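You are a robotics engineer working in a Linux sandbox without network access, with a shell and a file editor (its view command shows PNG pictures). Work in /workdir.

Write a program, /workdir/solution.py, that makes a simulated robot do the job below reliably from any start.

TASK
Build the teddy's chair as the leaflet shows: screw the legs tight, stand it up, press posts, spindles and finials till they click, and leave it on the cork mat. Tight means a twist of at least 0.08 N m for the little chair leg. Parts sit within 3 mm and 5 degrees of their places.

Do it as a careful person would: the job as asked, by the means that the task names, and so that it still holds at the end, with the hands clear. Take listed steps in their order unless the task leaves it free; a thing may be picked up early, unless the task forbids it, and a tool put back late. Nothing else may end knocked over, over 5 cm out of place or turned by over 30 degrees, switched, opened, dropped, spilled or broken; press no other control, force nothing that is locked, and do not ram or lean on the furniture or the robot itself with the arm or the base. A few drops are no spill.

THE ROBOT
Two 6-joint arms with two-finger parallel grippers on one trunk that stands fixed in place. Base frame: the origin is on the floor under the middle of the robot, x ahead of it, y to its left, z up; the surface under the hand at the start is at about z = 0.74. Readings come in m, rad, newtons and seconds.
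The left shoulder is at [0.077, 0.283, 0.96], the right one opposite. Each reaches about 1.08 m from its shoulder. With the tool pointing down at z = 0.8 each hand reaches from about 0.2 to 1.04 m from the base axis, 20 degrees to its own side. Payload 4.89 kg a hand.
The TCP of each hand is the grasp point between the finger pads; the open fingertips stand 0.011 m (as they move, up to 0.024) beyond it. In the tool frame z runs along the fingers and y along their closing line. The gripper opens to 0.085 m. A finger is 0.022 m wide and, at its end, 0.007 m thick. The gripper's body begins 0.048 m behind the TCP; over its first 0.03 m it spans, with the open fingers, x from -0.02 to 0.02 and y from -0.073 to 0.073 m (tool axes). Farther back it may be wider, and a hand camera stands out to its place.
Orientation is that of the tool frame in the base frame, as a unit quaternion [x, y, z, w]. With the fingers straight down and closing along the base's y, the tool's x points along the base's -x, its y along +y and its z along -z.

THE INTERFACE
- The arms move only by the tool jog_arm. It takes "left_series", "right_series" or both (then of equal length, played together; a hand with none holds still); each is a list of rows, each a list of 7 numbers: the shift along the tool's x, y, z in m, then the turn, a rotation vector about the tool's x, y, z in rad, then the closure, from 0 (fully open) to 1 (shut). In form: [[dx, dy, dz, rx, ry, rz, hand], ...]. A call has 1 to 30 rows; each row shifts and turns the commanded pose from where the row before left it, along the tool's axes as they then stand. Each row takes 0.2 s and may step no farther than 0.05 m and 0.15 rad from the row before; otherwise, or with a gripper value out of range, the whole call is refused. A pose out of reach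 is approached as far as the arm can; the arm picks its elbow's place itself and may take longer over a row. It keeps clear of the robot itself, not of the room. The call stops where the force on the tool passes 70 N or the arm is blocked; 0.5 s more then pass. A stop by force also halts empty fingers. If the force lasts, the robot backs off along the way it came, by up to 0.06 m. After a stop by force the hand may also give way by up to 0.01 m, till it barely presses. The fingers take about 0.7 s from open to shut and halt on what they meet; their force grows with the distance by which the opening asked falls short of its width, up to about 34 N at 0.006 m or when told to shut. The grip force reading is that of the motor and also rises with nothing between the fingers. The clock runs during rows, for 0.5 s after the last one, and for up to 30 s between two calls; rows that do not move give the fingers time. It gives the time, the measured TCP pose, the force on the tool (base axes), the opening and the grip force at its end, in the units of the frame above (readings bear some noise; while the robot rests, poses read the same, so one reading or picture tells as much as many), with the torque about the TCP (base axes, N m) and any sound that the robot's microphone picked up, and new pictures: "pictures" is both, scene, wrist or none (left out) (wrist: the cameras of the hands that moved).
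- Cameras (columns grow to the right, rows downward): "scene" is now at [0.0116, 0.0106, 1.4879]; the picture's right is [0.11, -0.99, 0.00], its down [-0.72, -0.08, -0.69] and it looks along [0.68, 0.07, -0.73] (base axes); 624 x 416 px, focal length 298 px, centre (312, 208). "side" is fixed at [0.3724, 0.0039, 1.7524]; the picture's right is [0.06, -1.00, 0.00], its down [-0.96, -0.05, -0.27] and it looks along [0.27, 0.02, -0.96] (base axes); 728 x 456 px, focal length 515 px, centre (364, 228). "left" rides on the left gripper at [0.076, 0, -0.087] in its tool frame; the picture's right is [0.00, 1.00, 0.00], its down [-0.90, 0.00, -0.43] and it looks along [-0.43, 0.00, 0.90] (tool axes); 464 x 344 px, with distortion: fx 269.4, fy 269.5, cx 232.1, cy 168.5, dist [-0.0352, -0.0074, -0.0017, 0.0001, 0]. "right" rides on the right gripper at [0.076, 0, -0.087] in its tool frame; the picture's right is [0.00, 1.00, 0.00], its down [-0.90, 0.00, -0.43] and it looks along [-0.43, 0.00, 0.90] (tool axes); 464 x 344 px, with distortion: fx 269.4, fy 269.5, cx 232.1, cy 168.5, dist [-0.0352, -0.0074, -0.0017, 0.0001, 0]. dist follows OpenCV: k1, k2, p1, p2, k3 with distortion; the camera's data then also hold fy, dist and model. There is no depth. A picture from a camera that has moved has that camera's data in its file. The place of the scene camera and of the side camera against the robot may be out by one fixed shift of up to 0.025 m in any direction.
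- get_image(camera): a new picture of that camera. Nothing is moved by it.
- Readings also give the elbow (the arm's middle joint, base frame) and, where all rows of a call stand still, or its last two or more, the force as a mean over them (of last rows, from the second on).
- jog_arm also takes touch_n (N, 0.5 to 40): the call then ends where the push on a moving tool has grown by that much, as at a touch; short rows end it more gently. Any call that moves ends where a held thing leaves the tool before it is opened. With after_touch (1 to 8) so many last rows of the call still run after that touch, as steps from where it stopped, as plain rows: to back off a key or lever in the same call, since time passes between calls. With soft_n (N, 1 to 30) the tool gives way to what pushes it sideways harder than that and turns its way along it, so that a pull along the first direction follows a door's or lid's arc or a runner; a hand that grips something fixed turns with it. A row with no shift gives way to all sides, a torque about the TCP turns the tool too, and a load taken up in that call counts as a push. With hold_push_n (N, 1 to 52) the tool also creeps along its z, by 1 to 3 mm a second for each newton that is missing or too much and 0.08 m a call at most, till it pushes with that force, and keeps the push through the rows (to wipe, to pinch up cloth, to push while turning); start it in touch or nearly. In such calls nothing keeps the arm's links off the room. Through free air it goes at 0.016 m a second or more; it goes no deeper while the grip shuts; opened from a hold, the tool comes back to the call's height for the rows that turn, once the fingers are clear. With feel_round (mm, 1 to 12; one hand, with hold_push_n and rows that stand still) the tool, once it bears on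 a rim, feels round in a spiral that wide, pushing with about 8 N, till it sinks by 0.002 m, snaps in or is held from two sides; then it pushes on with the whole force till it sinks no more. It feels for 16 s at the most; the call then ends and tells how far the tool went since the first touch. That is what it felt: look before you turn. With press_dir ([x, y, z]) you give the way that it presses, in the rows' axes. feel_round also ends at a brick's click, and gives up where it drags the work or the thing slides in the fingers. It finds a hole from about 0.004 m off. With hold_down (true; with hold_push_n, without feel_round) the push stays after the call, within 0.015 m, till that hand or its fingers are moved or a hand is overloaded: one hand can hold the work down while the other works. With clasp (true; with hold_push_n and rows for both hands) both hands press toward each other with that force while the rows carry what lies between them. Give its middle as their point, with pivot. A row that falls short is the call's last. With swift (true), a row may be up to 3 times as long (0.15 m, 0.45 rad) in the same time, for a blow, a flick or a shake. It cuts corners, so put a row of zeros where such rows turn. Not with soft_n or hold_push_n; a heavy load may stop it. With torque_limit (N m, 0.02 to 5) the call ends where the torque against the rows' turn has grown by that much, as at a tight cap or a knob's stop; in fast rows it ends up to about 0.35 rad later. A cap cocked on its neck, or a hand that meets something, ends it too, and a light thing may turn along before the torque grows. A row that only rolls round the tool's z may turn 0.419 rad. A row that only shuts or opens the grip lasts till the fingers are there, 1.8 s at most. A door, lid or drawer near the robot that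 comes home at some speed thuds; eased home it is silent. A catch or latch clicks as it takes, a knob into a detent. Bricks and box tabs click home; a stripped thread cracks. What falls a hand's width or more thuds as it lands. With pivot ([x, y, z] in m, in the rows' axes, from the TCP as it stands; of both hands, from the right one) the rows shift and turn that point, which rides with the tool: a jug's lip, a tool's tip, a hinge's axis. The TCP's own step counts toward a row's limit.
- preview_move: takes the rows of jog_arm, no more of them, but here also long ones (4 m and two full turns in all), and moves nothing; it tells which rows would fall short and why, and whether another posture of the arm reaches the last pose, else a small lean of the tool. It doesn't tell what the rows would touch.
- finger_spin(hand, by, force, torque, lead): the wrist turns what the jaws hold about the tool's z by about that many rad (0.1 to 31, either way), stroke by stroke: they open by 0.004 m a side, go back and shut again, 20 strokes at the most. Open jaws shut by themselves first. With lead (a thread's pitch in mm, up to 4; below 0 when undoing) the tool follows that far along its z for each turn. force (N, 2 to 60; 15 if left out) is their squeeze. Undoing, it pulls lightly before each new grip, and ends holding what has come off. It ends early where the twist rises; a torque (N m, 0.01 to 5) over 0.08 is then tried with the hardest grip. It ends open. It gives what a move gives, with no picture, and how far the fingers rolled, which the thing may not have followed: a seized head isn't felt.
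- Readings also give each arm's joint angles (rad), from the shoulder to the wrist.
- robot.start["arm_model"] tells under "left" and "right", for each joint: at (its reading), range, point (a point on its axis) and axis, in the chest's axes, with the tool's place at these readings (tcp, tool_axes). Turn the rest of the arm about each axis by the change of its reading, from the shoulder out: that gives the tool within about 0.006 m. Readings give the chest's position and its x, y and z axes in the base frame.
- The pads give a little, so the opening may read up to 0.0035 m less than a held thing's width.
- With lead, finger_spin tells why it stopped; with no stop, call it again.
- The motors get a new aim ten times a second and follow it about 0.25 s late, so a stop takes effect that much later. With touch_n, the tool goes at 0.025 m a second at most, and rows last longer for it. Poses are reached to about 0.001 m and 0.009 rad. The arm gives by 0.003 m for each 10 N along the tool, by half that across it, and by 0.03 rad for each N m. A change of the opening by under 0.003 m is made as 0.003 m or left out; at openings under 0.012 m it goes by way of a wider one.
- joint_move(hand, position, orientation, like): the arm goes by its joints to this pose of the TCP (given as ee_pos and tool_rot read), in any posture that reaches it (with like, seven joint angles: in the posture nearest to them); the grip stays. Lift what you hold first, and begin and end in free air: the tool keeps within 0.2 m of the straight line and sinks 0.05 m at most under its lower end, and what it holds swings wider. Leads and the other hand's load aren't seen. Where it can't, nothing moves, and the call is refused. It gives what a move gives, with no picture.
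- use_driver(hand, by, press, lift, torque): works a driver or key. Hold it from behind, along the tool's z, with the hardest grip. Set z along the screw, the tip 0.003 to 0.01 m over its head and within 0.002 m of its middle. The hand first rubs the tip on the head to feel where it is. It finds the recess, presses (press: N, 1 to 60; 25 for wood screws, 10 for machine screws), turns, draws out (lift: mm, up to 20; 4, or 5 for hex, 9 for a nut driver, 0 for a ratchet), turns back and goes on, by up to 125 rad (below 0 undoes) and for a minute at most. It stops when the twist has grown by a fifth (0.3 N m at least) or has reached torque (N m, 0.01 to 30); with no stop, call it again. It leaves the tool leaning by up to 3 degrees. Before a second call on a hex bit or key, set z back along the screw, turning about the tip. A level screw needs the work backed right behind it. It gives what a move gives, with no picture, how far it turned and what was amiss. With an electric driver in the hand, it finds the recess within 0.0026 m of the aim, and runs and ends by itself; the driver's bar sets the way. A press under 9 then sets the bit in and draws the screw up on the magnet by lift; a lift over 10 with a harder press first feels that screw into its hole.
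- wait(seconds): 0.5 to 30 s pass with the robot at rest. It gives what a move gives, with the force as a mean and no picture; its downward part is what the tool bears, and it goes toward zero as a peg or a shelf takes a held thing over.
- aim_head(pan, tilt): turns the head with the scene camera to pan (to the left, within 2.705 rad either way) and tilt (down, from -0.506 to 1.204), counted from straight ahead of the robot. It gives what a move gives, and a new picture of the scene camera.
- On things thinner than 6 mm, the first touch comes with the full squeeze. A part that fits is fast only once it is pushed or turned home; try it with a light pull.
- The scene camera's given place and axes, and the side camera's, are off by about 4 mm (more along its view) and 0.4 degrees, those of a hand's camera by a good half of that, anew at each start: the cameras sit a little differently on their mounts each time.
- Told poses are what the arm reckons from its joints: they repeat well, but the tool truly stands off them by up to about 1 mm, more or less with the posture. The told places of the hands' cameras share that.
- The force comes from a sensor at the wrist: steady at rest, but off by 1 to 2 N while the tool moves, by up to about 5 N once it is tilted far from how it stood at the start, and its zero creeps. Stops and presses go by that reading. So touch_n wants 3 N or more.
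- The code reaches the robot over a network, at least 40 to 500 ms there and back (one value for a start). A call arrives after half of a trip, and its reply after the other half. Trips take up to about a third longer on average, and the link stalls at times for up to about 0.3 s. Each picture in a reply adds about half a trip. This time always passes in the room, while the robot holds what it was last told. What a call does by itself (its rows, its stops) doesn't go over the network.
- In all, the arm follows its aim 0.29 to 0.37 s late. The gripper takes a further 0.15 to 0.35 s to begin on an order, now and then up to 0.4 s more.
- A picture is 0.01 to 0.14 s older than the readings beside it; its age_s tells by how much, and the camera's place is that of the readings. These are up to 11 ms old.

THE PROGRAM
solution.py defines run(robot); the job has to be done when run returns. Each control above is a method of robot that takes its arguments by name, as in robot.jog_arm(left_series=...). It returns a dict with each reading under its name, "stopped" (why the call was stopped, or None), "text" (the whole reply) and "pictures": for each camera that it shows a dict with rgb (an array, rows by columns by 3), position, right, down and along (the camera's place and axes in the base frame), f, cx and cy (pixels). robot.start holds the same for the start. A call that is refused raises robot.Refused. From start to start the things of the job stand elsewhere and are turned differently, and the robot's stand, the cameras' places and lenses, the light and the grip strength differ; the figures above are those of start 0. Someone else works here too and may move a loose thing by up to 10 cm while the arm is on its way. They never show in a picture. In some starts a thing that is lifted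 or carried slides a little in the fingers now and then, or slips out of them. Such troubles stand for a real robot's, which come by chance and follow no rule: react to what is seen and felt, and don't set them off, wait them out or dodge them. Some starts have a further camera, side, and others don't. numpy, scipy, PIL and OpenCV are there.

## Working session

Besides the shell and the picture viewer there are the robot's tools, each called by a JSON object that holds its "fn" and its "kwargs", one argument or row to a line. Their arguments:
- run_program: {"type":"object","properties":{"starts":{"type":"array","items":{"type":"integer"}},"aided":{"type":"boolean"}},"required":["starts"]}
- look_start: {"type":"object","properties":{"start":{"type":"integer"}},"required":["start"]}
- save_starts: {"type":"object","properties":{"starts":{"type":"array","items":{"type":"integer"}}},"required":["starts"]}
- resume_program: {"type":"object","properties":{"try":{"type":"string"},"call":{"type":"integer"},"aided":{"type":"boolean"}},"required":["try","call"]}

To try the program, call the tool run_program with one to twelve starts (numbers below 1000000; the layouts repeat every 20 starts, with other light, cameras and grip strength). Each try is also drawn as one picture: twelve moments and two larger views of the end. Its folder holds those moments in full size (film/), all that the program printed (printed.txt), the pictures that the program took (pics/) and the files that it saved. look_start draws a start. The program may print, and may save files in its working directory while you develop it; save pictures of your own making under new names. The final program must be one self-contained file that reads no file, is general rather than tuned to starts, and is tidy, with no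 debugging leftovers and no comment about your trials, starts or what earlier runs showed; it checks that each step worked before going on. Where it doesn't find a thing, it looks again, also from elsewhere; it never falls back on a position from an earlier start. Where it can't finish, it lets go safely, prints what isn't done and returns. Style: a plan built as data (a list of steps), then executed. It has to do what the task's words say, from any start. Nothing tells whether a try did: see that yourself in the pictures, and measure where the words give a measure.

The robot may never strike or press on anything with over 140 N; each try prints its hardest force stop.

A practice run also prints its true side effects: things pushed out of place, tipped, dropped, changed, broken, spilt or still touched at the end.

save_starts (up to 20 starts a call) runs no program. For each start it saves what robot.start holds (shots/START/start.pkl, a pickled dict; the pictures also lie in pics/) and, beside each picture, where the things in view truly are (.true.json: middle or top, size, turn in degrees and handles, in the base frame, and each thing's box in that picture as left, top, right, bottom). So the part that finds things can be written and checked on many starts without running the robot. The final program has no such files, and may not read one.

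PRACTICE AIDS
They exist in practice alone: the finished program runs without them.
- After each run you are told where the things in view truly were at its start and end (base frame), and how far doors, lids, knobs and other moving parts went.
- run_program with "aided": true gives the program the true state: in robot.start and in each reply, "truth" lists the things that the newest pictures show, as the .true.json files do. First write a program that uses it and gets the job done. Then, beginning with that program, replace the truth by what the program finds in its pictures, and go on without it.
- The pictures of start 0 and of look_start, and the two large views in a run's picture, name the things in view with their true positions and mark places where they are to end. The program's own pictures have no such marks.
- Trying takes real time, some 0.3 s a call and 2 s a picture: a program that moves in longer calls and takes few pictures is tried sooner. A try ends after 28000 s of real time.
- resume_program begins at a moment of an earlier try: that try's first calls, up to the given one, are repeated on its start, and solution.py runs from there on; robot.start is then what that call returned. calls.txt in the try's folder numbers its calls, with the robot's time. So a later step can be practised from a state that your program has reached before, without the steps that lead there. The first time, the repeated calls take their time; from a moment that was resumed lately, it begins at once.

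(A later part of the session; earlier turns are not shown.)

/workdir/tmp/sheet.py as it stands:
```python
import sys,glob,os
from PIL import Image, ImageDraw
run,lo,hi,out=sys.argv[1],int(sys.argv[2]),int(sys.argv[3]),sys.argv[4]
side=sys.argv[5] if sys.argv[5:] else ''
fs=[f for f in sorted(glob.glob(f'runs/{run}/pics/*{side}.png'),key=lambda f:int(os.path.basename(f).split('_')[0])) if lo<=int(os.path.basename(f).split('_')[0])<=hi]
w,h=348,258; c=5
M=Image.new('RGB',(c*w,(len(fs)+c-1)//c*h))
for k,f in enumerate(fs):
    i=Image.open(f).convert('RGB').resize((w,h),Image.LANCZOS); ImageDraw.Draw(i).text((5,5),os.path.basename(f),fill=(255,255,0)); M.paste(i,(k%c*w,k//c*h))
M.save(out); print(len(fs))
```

View /workdir/tmp/b.png

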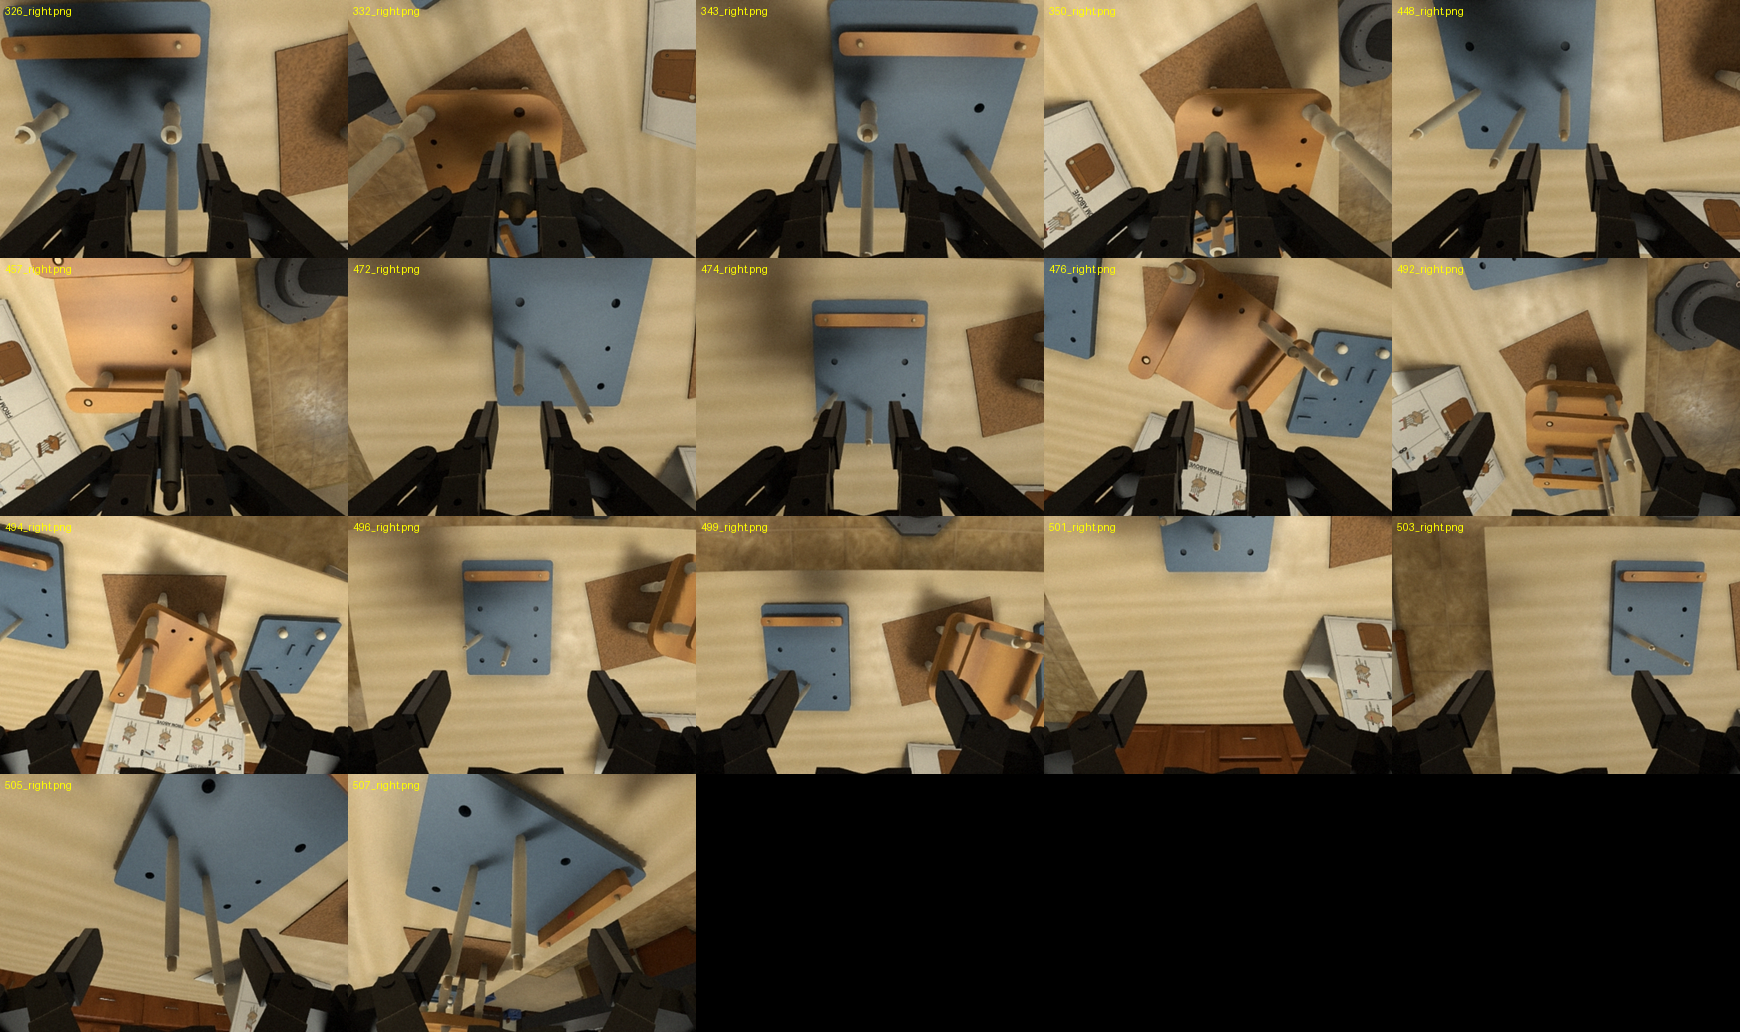

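View /workdir/tmp/b2.png

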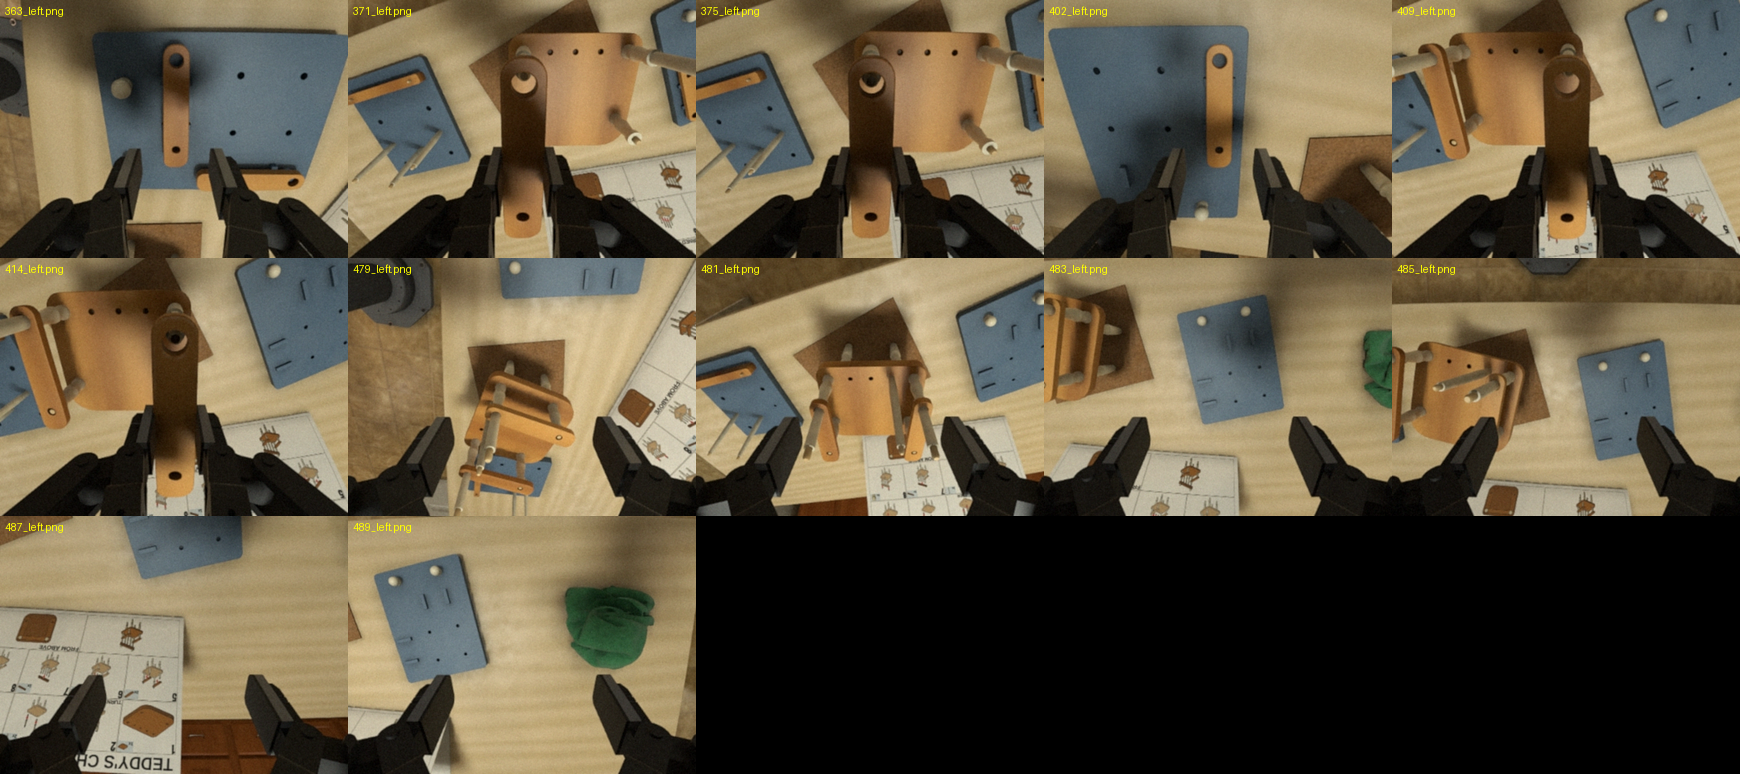

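```bash
cd /workdir && grep -n "def \|^class " solution.py | cut -c1-140
```

```text
19:class Trouble(Exception):
23:def check(condition, complaint):
30:def turn(axis, degrees):
34:def unit(vectors):
38:def mm(*values):
42:def wrap(degrees, period=360.0):
46:class Frame:
49:    def __init__(self, origin=(0.0, 0.0, 0.0), axes=np.eye(3)):
54:    def level(cls, origin, yaw=0.0):
57:    def __call__(self, points):
60:    def __matmul__(self, other):
63:    def local(self, points):
66:    def inverse(self):
69:    def shifted(self, shift):
72:    def raised(self, height):
75:    def at_height(self, z):
78:    def turned(self, axis, degrees):
81:    def backed(self, distance):
84:    def angle_to(self, other):
87:    def distance_to(self, other):
91:    def yaw(self):
95:    def tilt(self):
99:def pointing_down(yaw=0.0, pitch=0.0):
114:def outlook(point, yaw, pitch, distance):
120:class View:
123:    def __init__(self, picture, tool=None, mount=None, opening=None):
135:    def project(self, points, camera=None):
146:    def colours(self, points):
152:    def shows(self, points, margin=2):
168:    def rays(self, pixels):
174:    def all_rays(self):
178:    def clear(self):
183:    def edges(self):
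191:    def read(self, image, pixels):
196:    def pixel_size(self, points):
200:class Map:
203:    def __init__(self, view, centre, half, cell):
212:def tints(rgb):
218:def match_rectangle(chart, mask, size):
244:def only(edges, keep):
248:def placed_edges(shape, frame, eye):
253:def box_distance(first, second):
258:class Board:
264:    def __init__(self, corners, bottom, top, holes=(), bores=(), pegs=(), key=None, spacing=4 * MM):
286:    def ring(x, y, radius, z, key):
291:    def edges(self, eye):
304:    def distance(self, points):
309:    def holds(self, points, margin):
318:class Lathe:
321:    def __init__(self, profile, spacing=2.5 * MM):
335:    def edges(self, eye):
346:    def distance(self, points):
350:    def holds(self, points, margin):
355:class Model:
360:    def __init__(self, members, blinds=(), groups=slice(None)):
364:    def of(cls, shape, blinds=(), groups=slice(None)):
367:    def outline(self, frame, eye):
373:    def hidden(self, edges, eye, solids, own):
385:def box_corners(shape, frame, margin=0.0):
389:def meets(shape, starts, rays, margin=0.0):
396:def in_sight(solids, points, eye, margin=0.0):
402:def clearance(solids, points, radii=0.0):
407:def lift_needed(solids, points, radii):
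426:def grid(*spans, step):
432:def rate_outline(views, model, frame, shifts):
446:def search_outline(views, model, frames, shifts):
453:def find_level(views, model, guess, span, turning, free=LEVEL):
460:def measure_edges(view, frame, edges, reach):
480:def fit_outline(views, model, frame, free=LEVEL, reaches=(4, 2, 1.2), faint=3.0):
532:def hand_balls(opening):
543:def hand_fits(solids, tool, opening):
548:def gap_between(tool, opening, other_tool, other_opening):
554:class Body:
557:    def __init__(self, robot):
562:    def do(self, control, **arguments):
573:class Arm:
579:    def __init__(self, body, side):
588:    def reading(self, name):
592:    def tool(self):
596:    def opening(self):
600:    def roll(self):
605:    def is_flipped(self):
609:    def bearing(self, point):
615:    def posture(self, frame):
627:    def spare_reach(self, points):
631:    def reaches(self, frame, twist=ROLL_RANGE):
638:    def crossing(self, point):
642:    def within_reach(self, frame, spare=8 * MM):
649:    def balls(self, frame, opening):
659:    def room(self, solids, frame, opening, shifts=np.zeros((1, 3))):
664:    def row(self, shift=(0, 0, 0), spin=(0, 0, 0)):
667:    def rows(self, start, end, pace=0.045, swing=0.14):
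679:    def rolling(self, angle, pace=0.41):
683:    def play(self, rows, **options):
691:    def move(self, *targets, pace=0.045, swing=0.14):
712:    def rest(self):
715:    def is_at(self, target):
718:    def yaws(self, *frames):
722:    def route(self, target, bow):
731:    def travel(self, target, height):
742:    def settle(self, target, point=(0, 0, 0), tolerance=0.6 * MM, tries=5):
754:    def slide(self, shift, pace, **options):
759:    def creep_to(self, target, touch=5, pace=4 * MM):
763:    def back_off(self, distance):
766:    def lower_to(self, z, touch=4, pace=1.5 * MM):
770:    def upward_force(self, shift=0.0):
775:    def push(self, force):
778:    def ease_off(self, free):
786:    def aim_opening(self, opening):
790:    def grip(self, opening):
795:    def take_hold(self, part, frame, grip):
803:    def is_empty(self):
806:    def holds_properly(self):
809:    def swing_to(self, target, like):
815:    def look(self):
829:def rectangle(size, radius):
877:class Kind:
886:    def __init__(self, name, shape, hold, width, lead, spots):
897:    def spun(self, axis, degrees):
902:    def likenesses(self):
908:    def likest(self, frame, wanted):
915:    def is_at(self, frame, place):
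920:    def is_usual(self, grip):
928:    def attitudes(self):
936:    def along(self, centre, lengthwise):
943:    def line(self, count=12):
947:    def extent(self, frame):
953:    def nearest_side(self, direction):
970:class Part:
977:    def __init__(self, kind, tray, slot, home):
984:def kit():
1011:def shows_seat(fit):
1016:def fit_tipped(view, model, guess):
1023:class Bench:
1026:    def __init__(self, robot):
1034:    def other(self, arm):
1037:    def holder_of(self, part):
1040:    def frame_of(self, part):
1048:    def parts_on_seat(self):
1051:    def solids(self, but=()):
1055:    def seat_solid(self):
1058:    def floors(self):
1061:    def backdrop(self):
1064:    def front(self):
1068:    def chair_model(self):
1073:    def skyline(self):
1078:    def clear_height(self, arm):
1087:    def spare_spot(self, arm):
1091:    def park(self, arm):
1101:    def go(self, arm, target):
1105:    def look_from(self, arm, place):
1109:    def low_route(self, arm, target, bow):
1125:    def carry(self, arm, target):
1132:    def survey(self):
1156:    def view_seat(self, arm, aside=0):
1160:    def find_seat(self, arm):
1178:    def see_stance(self, arm, view):
1186:    def calibrate(self, side):
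1203:        def unpack(values):
1207:        def misses(values):
1222:    def find_tray(self, side):
1237:    def follow_seat(self, arm, view):
1255:class Scan:
1261:    def __init__(self, view, kind, parts, seat, floors, backdrop):
1288:    def flank(slope, struck, inward):
1294:    def bars(self):
1322:    def evidence(self, centres, axes, share=1.0):
1344:def follow_bar(scans, source, bar, floors):
1353:    def best(centres, axes, share):
1375:def fit_freely(views, kind, frame, blinds):
1380:    def shifted(guess):
1391:def varied_views(views, point, count=3):
1401:def sightings(scans, floors, backdrop, blinds):
1418:class Finder(Bench):
1421:    def chair_holder(self):
1424:    def free_arms(self):
1427:    def nearest_arm(self):
1430:    def obstacles(self, near, but=()):
1436:    def lookouts(self, arm, swing):
1448:    def sockets(self, part):
1454:    def spot_on_chair(self, kind, views, blinds):
1464:    def spot_on_end(self, part, views, blinds):
1475:    def fit_upright(views, shape, frame, blinds):
1483:    def suspects(self, part):
1500:    def vantages(self, part, frame):
1520:    def descent(self, arm, place, height=0.0, step=25 * MM):
1525:    def look_about(self, arm, place):
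1529:    def look_closely(self, part, frame):
1537:    def may_lie_at(self, part, frame):
1544:    def search(self, part):
1567:class Mover(Finder):
1570:    def lift_chair(self, arm, height):
1575:    def lower_chair(self, arm, place):
1580:    def carry_chair(self, arm, place, height=30 * MM):
1585:    def release_chair(self, arm):
1590:    def handles(self):
1604:    def take_chair(self, arm, place):
1619:    def draw_chair_aside(self, points):
1628:        def merit(shift):
1637:    def border(self, chair, shifts=np.zeros((1, 3))):
1642:    def standing_place(self):
1655:    def find_place(self):
1666:    def is_in_place(self):
1670:    def put_chair_back(self):
1694:def across(kind, side, way, pitch=0):
1702:def sides(kind, first, step):
1706:def side_holds(kind, way, pitch):
1717:def end_holds(kind, way, pitch):
1726:def grips_on(kind, frame):
1741:def can_meet(given, opening, taking, width):
1747:def usual_taking(kind, given, opening):
1755:def passing_taking(kind, given, opening):
1767:def taking_grip(kind, given, opening):
1771:def passes(kind, grip, width):
1778:def shoves(kind, frame):
1796:class Handler(Mover):
1799:    def fetch(self, part):
1818:    def can_fit(self, arm, part):
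1822:    def grip_for(self, part):
1827:    def locate(self, part, grip):
1843:    def pick(self, part):
1863:    def let_go(self, arm, part):
1869:    def retrieve(self, part):
1892:    def pusher(self, solids, point, way, distance):
1908:    def plan_nudge(self, part, frame):
1927:    def nudge(self, part, frame):
1941:    def plan_grasp(self, part, frame, limit=np.inf):
1952:        def withdrawals(direction):
1958:        def ways_out(arm, tool, opening):
1991:    def take_up(self, part, frame, grasp):
2012:    def lay_aside(self, arm):
2039:    def meeting_place(self, giver, given, taking):
2054:    def hand_over(self, giver):
2086:    def examine(self, arm, views):
2113:def find_held_leg(view, frame):
2119:def find_held_armrest(view, frame):
2129:def find_held_rail(view, frame):
2137:class Fitter(Handler):
2140:    def tool_at_home(self, part):
2143:    def follow_load(self, arm, view):
2153:    def bring(self, part):
2170:    def set_in(self, part, rest):
2176:        def is_in():
2187:    def gauge(self, part):
2203:    def take_by_leg(self, arm, leg, yaw):
2214:    def screw_in(self, part):
2245:    def press_in(self, part):
2271:    def press(self, arm, forces, clicks, free):
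2278:    def thread_on(self, part):
2287:        def over(height, aside=(0, 0)):
2290:        def height():
2323:    def lay_on(self, part):
2343:class Job(Fitter):
2346:    def draw_near(self):
2358:    def lift_by_leg(self, hanging):
2376:    def stand_up(self):
2404:    def swing_upright(self, arm):
2411:    def inspect(self):
2422:    def recover(self):
2439:    def withdraw(self, arm):
2453:    def stand_down(self):
2470:def make_plan(job):
2491:def carry_out(job, step, troubled=False):
2507:def run(robot):
```

```bash
cd /workdir && python3 tmp/sheet.py 058_start89 505 700 tmp/b.png right; python3 tmp/sheet.py 058_start89 700 930 tmp/b2.png right
```

```text
41
44
```

View /workdir/tmp/b2.png

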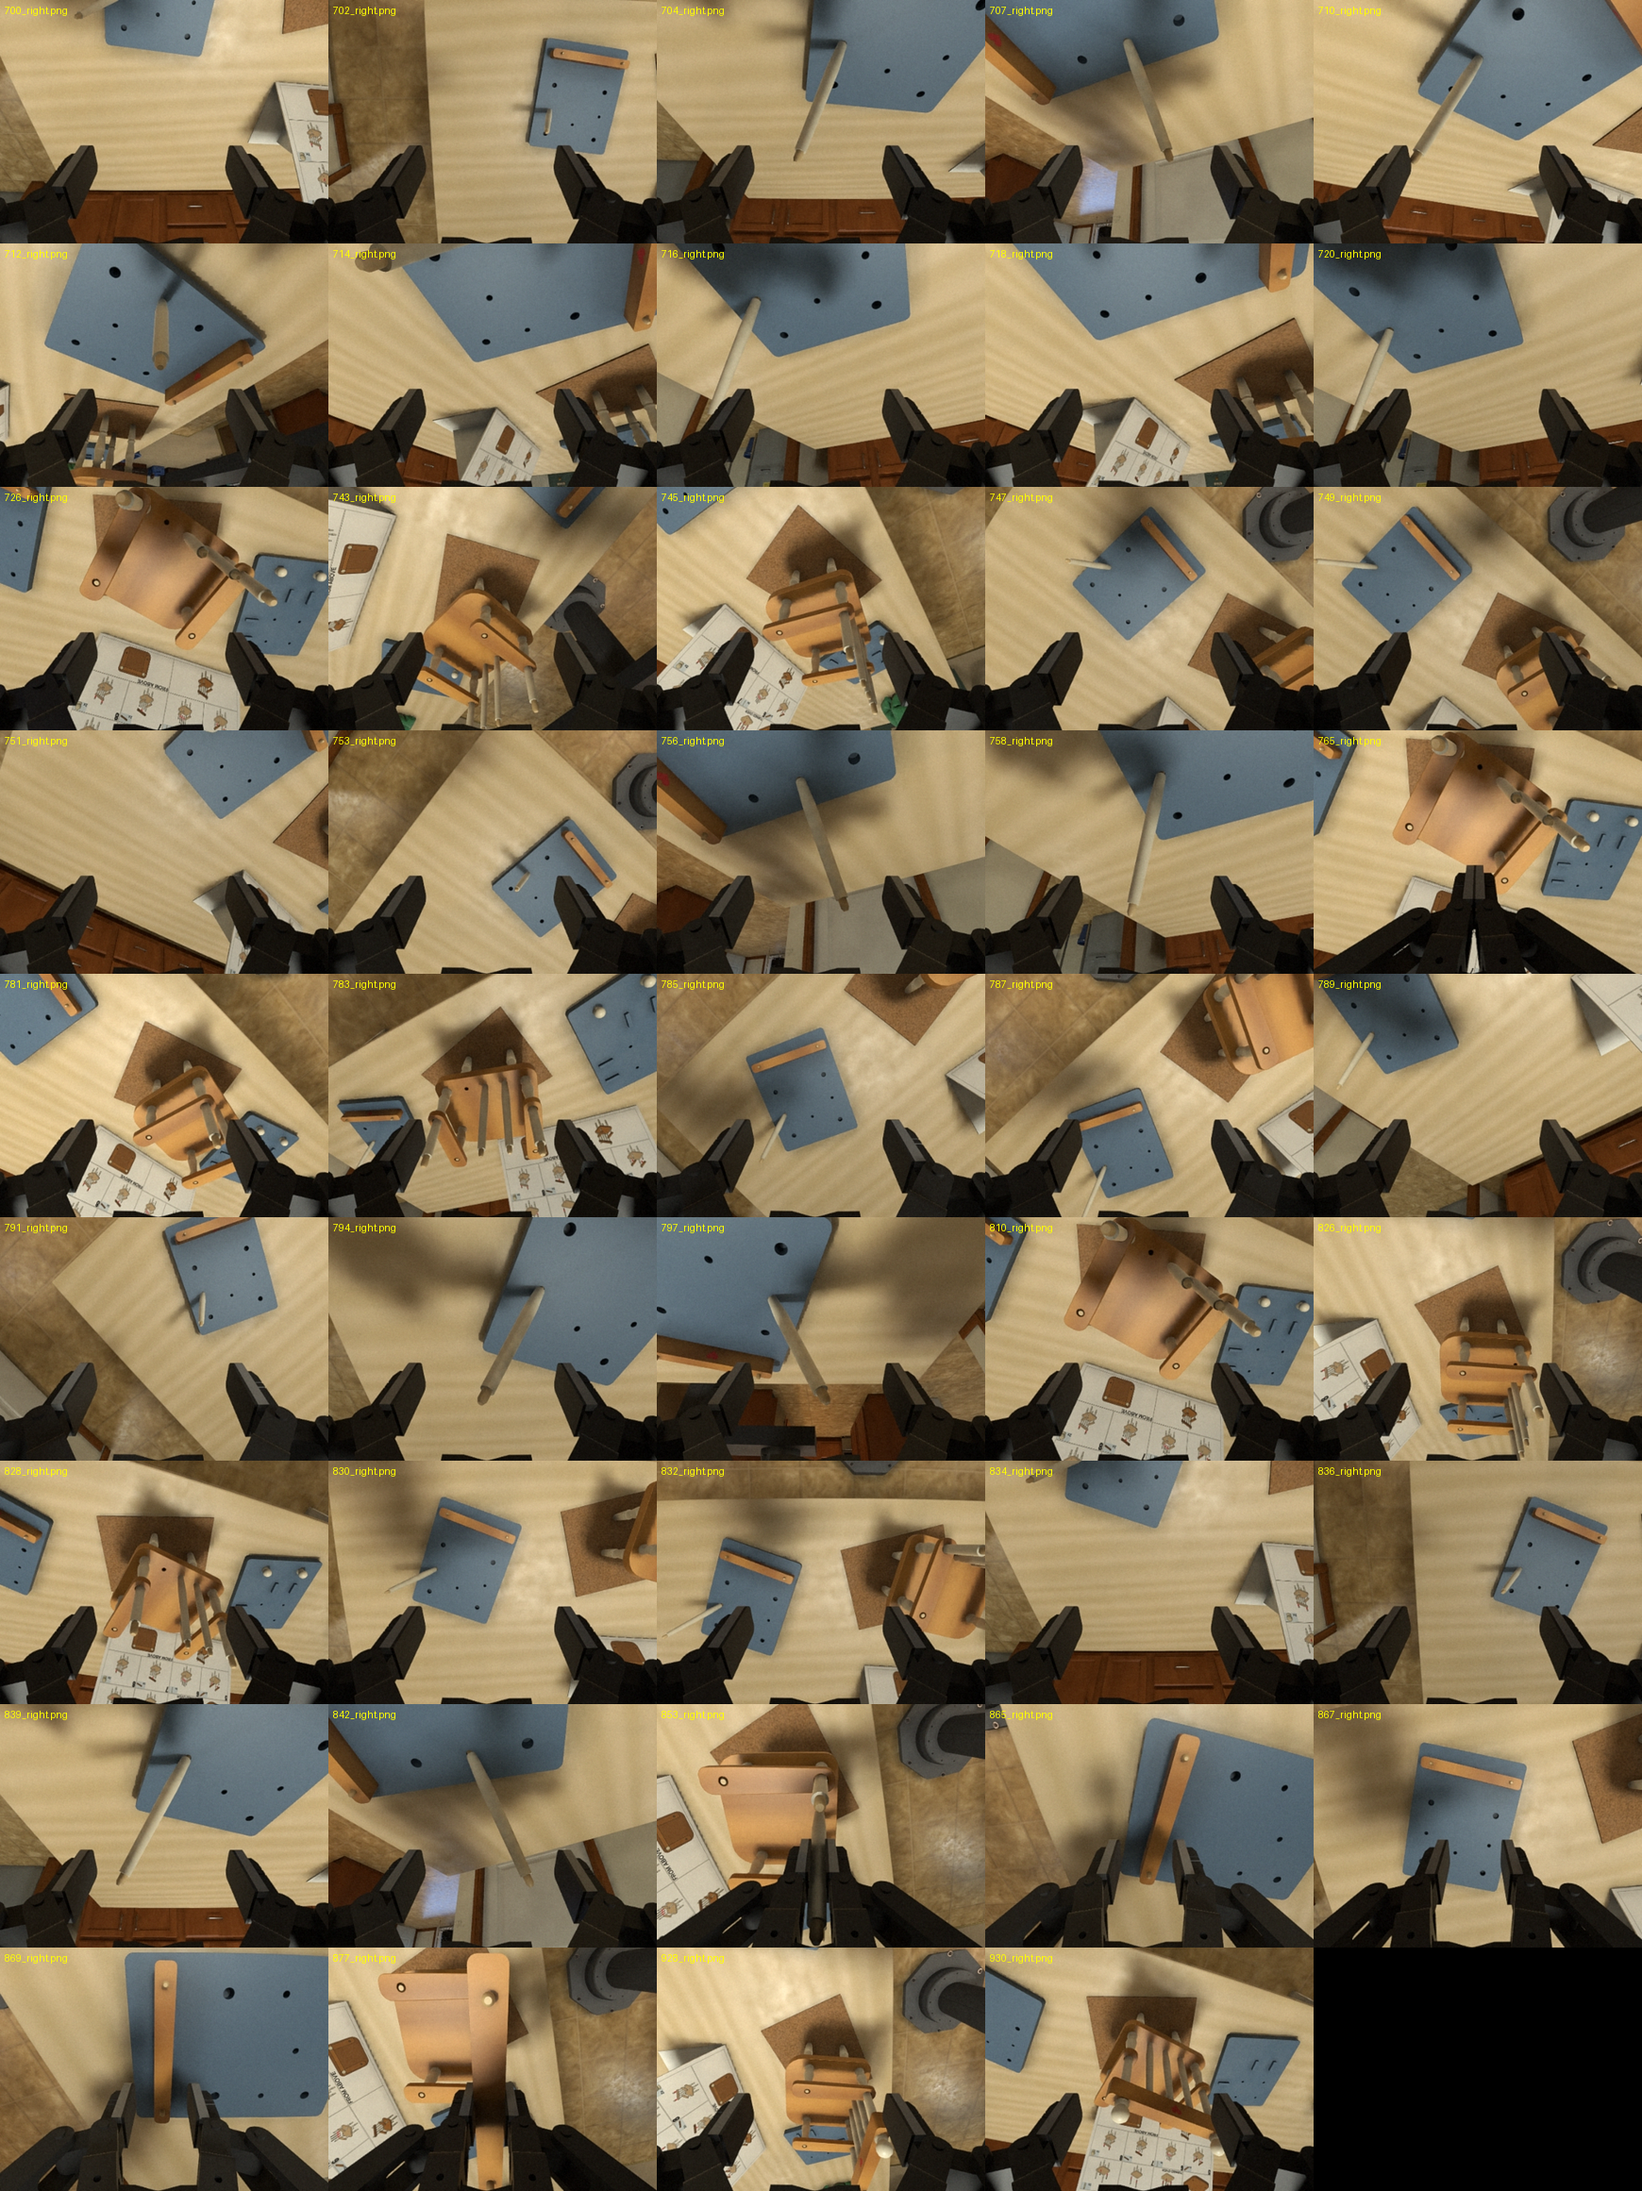

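```bash
cd /workdir && sed -n 1222,1253p solution.py; echo ...; sed -n 1430,1566p solution.py; echo ...; sed -n 1796,1892p solution.py; echo ...; sed -n 1941,2012p solution.py; echo ...; sed -n 2420,2515p solution.py
```

```text
    def find_tray(self, side):
        arm = self.arms[side]
        for aside in (0, 80, -80):
            tray = self.trays[side]
            view = self.look_from(arm, arm.within_reach(Frame(tray(mm(0, aside, 240)), pointing_down(tray.yaw, -15))))
            chart = Map(view, tray.origin, 0.25, 2.5 * MM)
            blue, green = tints(chart.rgb)
            warm = np.percentile(blue[chart.seen], 35)
            tray, _ = match_rectangle(chart, (blue > warm + 0.35) & (green - blue < 0.4), TRAY_SIZE)
            fit = find_level([view], Model.of(TRAY, self.solids()), tray, 12 * MM, 4)
            if fit.share > 0.5:
                self.trays[side] = fit.frame
                return
        raise Trouble(f"the {side} tray is not to be seen")

    def follow_seat(self, arm, view):
        """Tells whether the view shows the seat about where it was; if not, looks for it."""
        fit = find_level([view], self.chair_model(), self.seat, 10 * MM, 6)
        if shows_seat(fit):
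            self.seat = fit.frame
        else:
            self.find_seat(arm)
        return shows_seat(fit)


# ---------------------------------------------------------------- spotting a part in pictures

NEUTRAL = 0.2

# Where a part may be: its middle, the way along it, and the evidence for that.
Lead = namedtuple("Lead", "evidence centre lengthwise")

...
    def obstacles(self, near, but=()):
        """What stands about near this point, the other hand included where it has the chair."""
        solids = [self.seat_solid(), *self.solids(but)]
        solids += [(HAND_SHAPE, arm.tool) for arm in self.arms.values() if arm.has_chair]
        return [(shape, frame) for shape, frame in solids if shape.distance(frame.local(near)) < 0.4]

    def lookouts(self, arm, swing):
        """Places from which the hand sees its half of the table: two toward the chair, and then the rest."""
        seat, tray = (frame.at_height(TABLE).origin for frame in (self.seat, self.trays[arm.side]))
        aside = mm(0, arm.sign, 0)
        for point, yaw, pitch in ((seat + 60 * aside, -80, 5), (seat, -15, 12), (tray - 30 * aside, 0, -15),
                                  (tray - 140 * aside - mm(90, 0, 0), 0, -15), (tray + mm(240, 0, 0), 0, 10),
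                                  (tray + 200 * aside, 0, -15)):
            place = outlook(point, arm.sign * (yaw + swing), pitch, 0.46)
            place = arm.within_reach(place.at_height(max(place.origin[2], self.clear_height(arm))))
            if arm.reaches(place):
                yield place

    def sockets(self, part):
        """The empty slots and holes that the part could have fallen into."""
        twins = [twin for twin in self.parts if twin.kind is part.kind]
        return ([self.trays[twin.tray] @ twin.slot for twin in twins if twin.fitted or twin.stray]
                + [self.seat @ twin.home.raised(3 * MM * (not part.kind.stands)) for twin in twins if not twin.fitted])

    def spot_on_chair(self, kind, views, blinds):
        """Fits a flat part on the seat or across the armrests, where its colour does not give it away."""
        views = varied_views([view for view in views if view.shows(self.seat.origin)] or views, self.seat.origin, 4)
        attitudes = [kind.spun("x", roll) for roll in ((0, 90) if kind is RAIL else (0,))]
        frames = [self.seat.raised(level - kind.extent(attitude)[0]).turned("z", yaw) @ attitude
                  for level in (0, ARMREST_HEIGHT + ARMREST_SHAPE.top) for attitude in attitudes
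                  for yaw in range(0, 180, 3)]
        frame, _ = search_outline(views, Model.of(kind.shape), frames, grid(90 * MM, 90 * MM, 0, step=2.5 * MM))
        return fit_freely(views, kind, frame, blinds)

    def spot_on_end(self, part, views, blinds):
        """Fits a turned part that has landed on its foot, about below where it was lost."""
        shape = part.kind.shape
        frame = Frame(part.stray(shape.centre)).at_height((TABLE + MAT_TOP) / 2 - shape.bottom)
        centre, shifts = frame(shape.centre), grid(80 * MM, 80 * MM, 0, step=2 * MM)
        room = np.min([solid.distance(at.local(centre + shifts)) for solid, at in blinds], axis=0)
        ratings = rate_outline(views, Model.of(shape), frame, shifts) * (room > part.kind.girth)
        shift = shifts[np.argmax(ratings)]
        return self.fit_upright(views, shape, frame.shifted(shift), blinds)

    @staticmethod
    def fit_upright(views, shape, frame, blinds):
        """Fits a shape near this frame, without turning it, in the views that show it."""
        centre = frame(shape.centre)
        showing = [view for view in views if view.shows(centre) and in_sight(blinds, centre, view.camera.origin, -MM)]
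        if not showing:
            return Fit(frame, 0.0, ())
        return fit_outline(varied_views(showing, centre), Model.of(shape, blinds), frame, range(3))

    def suspects(self, part):
        """Looks all over the table; gives the frames at which the part may be, the likeliest first."""
        if not self.chair_holder():
            self.follow_seat(self.nearest_arm(), self.view_seat(self.nearest_arm()))
        views = [self.look_about(arm, place) for arm in self.free_arms()
                 for place in self.lookouts(arm, (0, -40, 40)[part.hunts % 3])]
        part.hunts += 1
        self.leaflet = find_level(views, LEAFLET_MODEL, self.leaflet, 30 * MM, 4).frame
        kind, seat, floors, others = part.kind, self.seat_solid(), self.floors(), self.solids([part])
        blinds = [seat, *others, *floors[2:]]
        scans = [Scan(view, kind, others, seat, floors[1:], self.backdrop()) for view in views]
        fits = sightings(scans, [seat, *floors], self.backdrop(), blinds)
        fits.append(self.spot_on_end(part, views, blinds) if kind.round else self.spot_on_chair(kind, views, blinds))
        fits += [self.fit_upright(views, kind.shape, socket, blinds) for socket in self.sockets(part)]
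        fits.sort(key=lambda fit: -fit.share)
        return [fit.frame for fit in fits[:4] if fit.share > 0.4]

    def vantages(self, part, frame):
        """A hand and two places, well apart, from which it sees much of the part from nearby."""
        line, lengthwise = frame(part.kind.line()), frame.axes @ part.kind.lengthwise
        centre = line.mean(axis=0)
        obstacles, options = self.obstacles(centre, [part]), []
        solids = obstacles + self.floors() + self.backdrop()
        nearest = max(0.14, 1.15 * part.kind.length)
        for arm, yaw, pitch in itertools.product(self.free_arms(), range(0, 360, 30), (-15, 5, 25)):
            for distance in nearest * 1.25 ** np.arange(7):
                place = outlook(centre, yaw, pitch, distance)
                if arm.reaches(place) and arm.room(solids, place, FULL_OPENING, self.descent(arm, place)) > 15 * MM:
                    eye = place(CAMERA_PLACE)
                    seen = in_sight(obstacles, line, eye, -MM).mean()
                    merit = seen ** 2 / (distance + 2 * arm.crossing(place.origin))
                    options.append((merit, arm, place, np.cross(unit(eye - centre), lengthwise)))
                    break
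        pairs = [(min(a[0], b[0]) * min(np.linalg.norm(np.cross(a[3], b[3])), 0.7), a[1], [a[2], b[2]])
                 for a, b in itertools.combinations(options, 2) if a[1] is b[1]]
        return max(pairs, key=lambda pair: pair[0], default=(0, None, []))[1:]

    def descent(self, arm, place, height=0.0, step=25 * MM):
        """The shifts through which the hand comes down to this place, from this height at least."""
        top = arm.within_reach(place.at_height(max(place.origin[2], self.clear_height(arm), height)))
        return np.linspace(0, 1, 2 + int(top.distance_to(place) / step))[:, None] * (top.origin - place.origin)

    def look_about(self, arm, place):
        arm.aim_opening(FULL_OPENING)
        return self.look_from(arm, place)

    def look_closely(self, part, frame):
        arm, places = self.vantages(part, frame)
        if not places:
            return Fit(frame, 0.0, ())
        views = [self.look_about(arm, place) for place in places]
        fit = fit_freely(views, part.kind, frame, self.obstacles(frame.origin, [part]) + self.floors()[2:])
        return fit if self.may_lie_at(part, fit.frame) else fit._replace(share=0.0)

    def may_lie_at(self, part, frame):
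        """Whether the part would be over the table there, borne by something, and not inside it."""
        centre, line, girth = frame(part.kind.shape.centre), frame(part.kind.line()), part.kind.girth
        solids = [self.seat_solid(), *self.solids([part]), *self.floors(), *self.backdrop()]
        return (centre[0] > self.front() - 0.15 and clearance(self.backdrop(), centre) > girth / 2
                and clearance(solids, centre) > -2 * MM and clearance(solids, line) < girth + 9 * MM)

    def search(self, part):
        """Gives the frame of a part that has strayed. A doubtful sighting counts only after several hunts."""
        kind = part.kind
        fit = None if part.lost else self.look_closely(part, part.stray)
        if not fit or fit.share < 0.6:
            part.lost, fits = True, [fit] if fit else []
            for frame in self.suspects(part):
                fits.append(self.look_closely(part, frame))
                if fits[-1].share > 0.72:
                    break
            fit = max(fits, key=lambda found: found.share, default=None)
            check(fit and fit.share > max(0.48, 0.72 - 0.06 * part.hunts), f"the {kind.name} is not to be found")
        frame = kind.likest(fit.frame, Frame())
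        if kind is RAIL and frame.tilt > 150:  # it cannot stand on its pegs
            frame = frame @ kind.spun("x", 180)
        if kind.stands and frame.tilt < (8 if kind.round else 2.5):
            frame = Frame.level(frame(kind.shape.centre) - kind.shape.centre, frame.yaw)
        part.stray, part.lost = frame, False
        return frame


# ---------------------------------------------------------------- carrying the chair

...
class Handler(Mover):
    """Takes parts up, from their slots or from wherever they have come to lie."""

    def fetch(self, part):
        """Gets the part into a hand in the usual grip, unless it turns out to be in its place."""
        for _ in range(14):
            arm = self.holder_of(part)
            if arm or part.fitted:
                self.put_chair_back()
            if part.fitted or arm and arm.holds_properly() and self.can_fit(arm, part):
                return
            if (arm and arm.misses < 3 and not arm.holds_properly()
                    and taking_grip(part.kind, arm.held.inverse(), arm.opening)):
                self.hand_over(arm)
            elif arm:
                self.lay_aside(arm)
            elif part.stray:
                self.retrieve(part)
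            else:
                self.pick(part)
        raise Trouble(f"the {part.kind.name} does not come to hand")

    def can_fit(self, arm, part):
        over = self.seat(part.home.origin) + UP * (part.kind.hold + part.kind.lead)
        return arm.side == part.tray or arm.spare_reach(over) > 12 * MM

    def grip_for(self, part):
        """The part's usual grip, as nearly as the wrist can turn to it; the jaws then turn the part."""
        twist = self.arms[part.hand].posture(self.frame_of(part) @ part.kind.grip).twist
        return part.kind.grip.turned("z", twist - np.clip(twist, -ROLL_RANGE, ROLL_RANGE))

    def locate(self, part, grip):
        """Looks at the part from above this grip and gives its frame, or None if it is not there."""
        arm, kind = self.arms[part.hand], part.kind
        above = self.frame_of(part) @ grip.at_height(max(kind.shape.top + 45 * MM, 110 * MM))
        view = self.look_from(arm, arm.within_reach(above))
        tray = self.trays[part.tray]
        fit = fit_outline([view], Model.of(TRAY, self.solids()), tray)
        if fit.share > 0.6:
            self.trays[part.tray] = fit.frame
        guess = self.frame_of(part)
        blinds = self.obstacles(guess.origin, [part]) + self.floors()[2:]
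        fit = find_level([view], Model.of(kind.shape, blinds), guess, 6 * MM, 0 if kind.round else 6)
        if fit.share < 0.45:
            return None
        return guess if kind.round and guess.distance_to(fit.frame) < 1.5 * MM else fit.frame

    def pick(self, part):
        """Takes a part from its slot."""
        arm, kind, grip = self.arms[part.hand], part.kind, self.grip_for(part)
        arm.aim_opening(kind.width + 18 * MM)
        frame = self.locate(part, grip)
        if frame is None:
            tray = self.trays[part.tray]
            self.find_tray(part.tray)
            if tray.distance_to(self.trays[part.tray]) < 4 * MM:
                part.stray, part.lost = self.frame_of(part), True
            return
        arm.move(frame @ grip.at_height(max(kind.shape.top, kind.hold) + FINGER_REACH + 8 * MM), pace=0.025)
        check(not arm.lower_to((frame @ grip).origin[2], touch=6, pace=4 * MM),
              f"something is in the way of the {kind.name}")
        arm.settle(frame @ grip)
        width = arm.grip(0)
        check(abs(width - kind.width) < 2.5 * MM, f"the hand did not get a good hold of the {kind.name}")
        arm.take_hold(part, frame, kind.grip)
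        arm.slide(UP * 24 * MM, 6 * MM)

    def let_go(self, arm, part):
        top = part.kind.extent(self.frame_of(part))[1]
        arm.grip(arm.opening + 14 * MM)
        arm.load = None
        arm.slide(UP * max(top + FINGER_REACH + 12 * MM - arm.tool.origin[2], 20 * MM), 20 * MM)

    def retrieve(self, part):
        """Finds a part that has strayed and takes it up as it lies, or else makes room for that."""
        frame, slot = self.search(part), self.trays[part.tray] @ part.slot
        if self.standing and part.kind.is_at(frame, self.seat @ part.home):
            part.fitted = True
            return
        if part.kind.round and part.kind.is_at(frame, slot):
            frame = slot
        line = frame(part.kind.line())
        grasp = self.plan_grasp(part, frame)
        under = self.seat.local(line)
        by_chair = (self.standing and not self.chair_holder() and under[:, 2].mean() < -SEAT_THICKNESS
                    and SEAT_FACE.distance(under * [1, 1, 0]).min() < 60 * MM)
        twins = [twin for twin in self.parts if twin.kind is part.kind and not twin.fitted and not twin.stray]
        if grasp:
            self.take_up(part, frame, grasp)
        elif by_chair and self.handles():
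            self.draw_chair_aside(line)
        elif by_chair and twins:
            part.slot, twins[0].slot, part.stray, twins[0].stray = twins[0].slot, part.slot, None, frame
        else:
            self.nudge(part, frame)

    def pusher(self, solids, point, way, distance):
...
    def plan_grasp(self, part, frame, limit=np.inf):
        """The best way, of those that cost less than limit, to take the part as it lies."""
        kind, line = part.kind, frame(part.kind.line(24))
        centre, lengthwise = line.mean(axis=0), frame.axes @ kind.lengthwise
        floors, obstacles = self.floors(), self.obstacles(centre, [part]) + self.backdrop()
        if centre[2] > self.seat.origin[2]:
            floors.append(obstacles.pop(0))
        snug = min(clearance(obstacles, line), kind.girth) - 2.5 * MM
        free_lift = self.skyline() + 20 * MM - kind.extent(frame)[0]

        @lru_cache
        def withdrawals(direction):
            paths = [np.linspace(0, 1, 9)[:, None] * (distance * np.array(direction) + HOP)
                     for distance in mm(0, 40, -40, 80, -80, 120, -120, 160, -160)]
            return [path for path in paths if clearance(obstacles, line + path[1:, None]) > snug
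                    and clearance(floors, line + path[1:, None]) > -MM]

        def ways_out(arm, tool, opening):
            """Costs, withdrawals and rises on which both the hand and the part come clear."""
            level = unit(np.cross(tool.axes[:, 1], UP))
            direction = lengthwise if kind is not FINIAL and abs(lengthwise[2]) < 0.9 else level
            for path in withdrawals(tuple(direction.round(3))):
                entry = tool.shifted(path[-1])
                rise = self.descent(arm, entry, tool.origin[2] + free_lift, 7 * MM)
                leeway = clearance(obstacles, line + (path[-1] + rise[min(3, len(rise) - 1):])[:, None], kind.girth)
                if leeway > -MM and arm.reaches(entry):
                    shifts = np.r_[path, path[-1] + rise[::3]]
                    room = arm.room(obstacles, tool, opening, shifts)
                    if room > 0 and arm.room(floors, tool, opening, shifts) >= 0:
                        yield (max(0, 12 * MM - room) / (3 * MM) + max(0, 9 * MM - leeway) / MM
                               + np.linalg.norm(path[-1] - HOP) / 0.03, path[-1], rise[-1])
                        if leeway > 9 * MM:
                            return

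        best = None
        for cost, grip, width in sorted(grips_on(kind, frame), key=lambda option: option[0]):
            if cost > (best.cost if best else limit):
                break
            tool, opening = frame @ grip, width + 12 * MM
            if not hand_fits(floors + obstacles, tool, opening):
                continue
            for arm in self.free_arms():
                for toll, withdrawal, rise in ways_out(arm, tool, opening) if arm.reaches(tool) else ():
                    count = passes(kind, grip, width)
                    total = (cost + toll + arm.crossing(tool.origin) / 0.04 + 3 * count
                             + 9 * (not self.can_fit(self.other(arm) if count == 1 else arm, part)))
                    if not best or total < best.cost:
                        best = Grasp(total, arm, grip, opening, withdrawal, rise)
        return best

    def take_up(self, part, frame, grasp):
        arm, tool = grasp.arm, frame @ grasp.grip
        entry = tool.shifted(grasp.withdrawal)
        above = entry.shifted(unit(grasp.rise) * min(45 * MM, np.linalg.norm(grasp.rise)))
        arm.aim_opening(grasp.opening)
        self.go(arm, entry.shifted(grasp.rise))
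        arm.move(above)
        arm.settle(above, tolerance=MM)
        arm.dead_ends.append(tool)
        if arm.creep_to(entry) or arm.creep_to(tool, touch=3.5, pace=2 * MM):
            check(arm.tool.distance_to(tool) < 5 * MM, f"something is in the way of the {part.kind.name}")
            arm.slide(UP * 1.5 * MM, 2 * MM)
        else:
            arm.settle(tool)
        width, part.lost = arm.grip(0), True
        check(4 * MM < width < grasp.opening - 9 * MM, f"the hand did not get a good hold of the {part.kind.name}")
        arm.dead_ends.pop()
        arm.take_hold(part, frame, grasp.grip)
        arm.move(entry, pace=8 * MM)
        arm.move(entry.shifted(grasp.rise), pace=12 * MM)

    def lay_aside(self, arm):
...
        check(self.border(self.seat)[0] > 0, "the chair does not stand on the mat")

    def recover(self):
        """Takes stock after trouble and gets the hands clear; a chair held at rest stays held."""
        for arm in sorted(self.arms.values(), key=lambda arm: bool(arm.load or arm.has_chair)):
            arm.rest()
            arm.misses += 1
            if arm.load and arm.is_empty:
                arm.load.stray, arm.load.lost, arm.load = self.frame_of(arm.load), True, None
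            if arm.has_chair:
                chair = arm.tool @ arm.held
                if self.standing and not (arm.is_empty or arm.is_flipped) and chair.distance_to(self.seat) < 8 * MM:
                    continue
                self.seat = Frame.level(chair.origin, chair.yaw).at_height(self.seat.origin[2])
                if not arm.is_empty:
                    arm.lower_to(TABLE, pace=3 * MM)
                arm.has_chair = False
            self.withdraw(arm)

    def withdraw(self, arm):
        """Takes a hand up out of the way; one that still holds its part properly stays low to try again."""
        if arm.load and arm.holds_properly():
            return
        if not arm.load and arm.closure > 0.99:
            arm.grip(arm.opening + 14 * MM)
        if arm.is_flipped:
            arm.back_off(90 * MM)
            self.swing_upright(arm)
        elif not arm.load and arm.tool.tilt < 170:
            arm.back_off(70 * MM)
        if self.seat and self.clear_height(arm) > arm.tool.origin[2]:
            arm.move(arm.tool.raised(20 * MM), arm.within_reach(arm.tool.at_height(self.clear_height(arm))), pace=0.015)

    def stand_down(self):
        """Puts down whatever the hands have, and takes them clear."""
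        for arm in self.arms.values():
            if arm.load:
                self.lay_aside(arm)
        if self.chair_holder():
            self.put_chair_back()
        for arm in self.arms.values():
            self.park(arm)


# ---------------------------------------------------------------- the plan

Step = namedtuple("Step", "name action arguments")
ATTEMPTS = 15


def make_plan(job):
    ways = {LEG: ("screw in", job.screw_in), ARMREST: ("put on", job.thread_on), RAIL: ("put on", job.lay_on)}
    fitting = []
    for number, part in enumerate(job.parts, 1):
        verb, action = ways.get(part.kind, ("press in", job.press_in))
        fitting.append(Step(f"{verb} part {number} ({part.kind.name})", action, (part,)))
    return [
        Step("find the mat and the trays", job.survey, ()),
        Step("set up the right camera", job.calibrate, ("right",)),
        Step("find the right tray", job.find_tray, ("right",)),
        Step("set up the left camera", job.calibrate, ("left",)),
        Step("find the left tray", job.find_tray, ("left",)),
        fitting[0],
        Step("bring the seat within reach", job.draw_near, ()),
        *fitting[1:4],
        Step("stand the chair up", job.stand_up, ()),
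        *fitting[4:],
        Step("look the chair over", job.inspect, ()),
    ]


def carry_out(job, step, troubled=False):
    """Tries the step until it has worked; tells whether it did."""
    for arm in job.arms.values():
        arm.dead_ends = []
    for _ in range(ATTEMPTS):
        try:
            if troubled:
                job.recover()
            step.action(*step.arguments)
            return True
        except Trouble as trouble:
            troubled = True
            print(f"{step.name}: {trouble}")
    return False


def run(robot):
    job = Job(robot)
    plan = make_plan(job)
    for index, step in enumerate(plan):
        if not carry_out(job, step):
            carry_out(job, Step("let go", job.stand_down, ()), troubled=True)
            print("Not done:", "; ".join(step.name for step in plan[index:]))
            return
    print("The chair is built and stands on the mat.")
```

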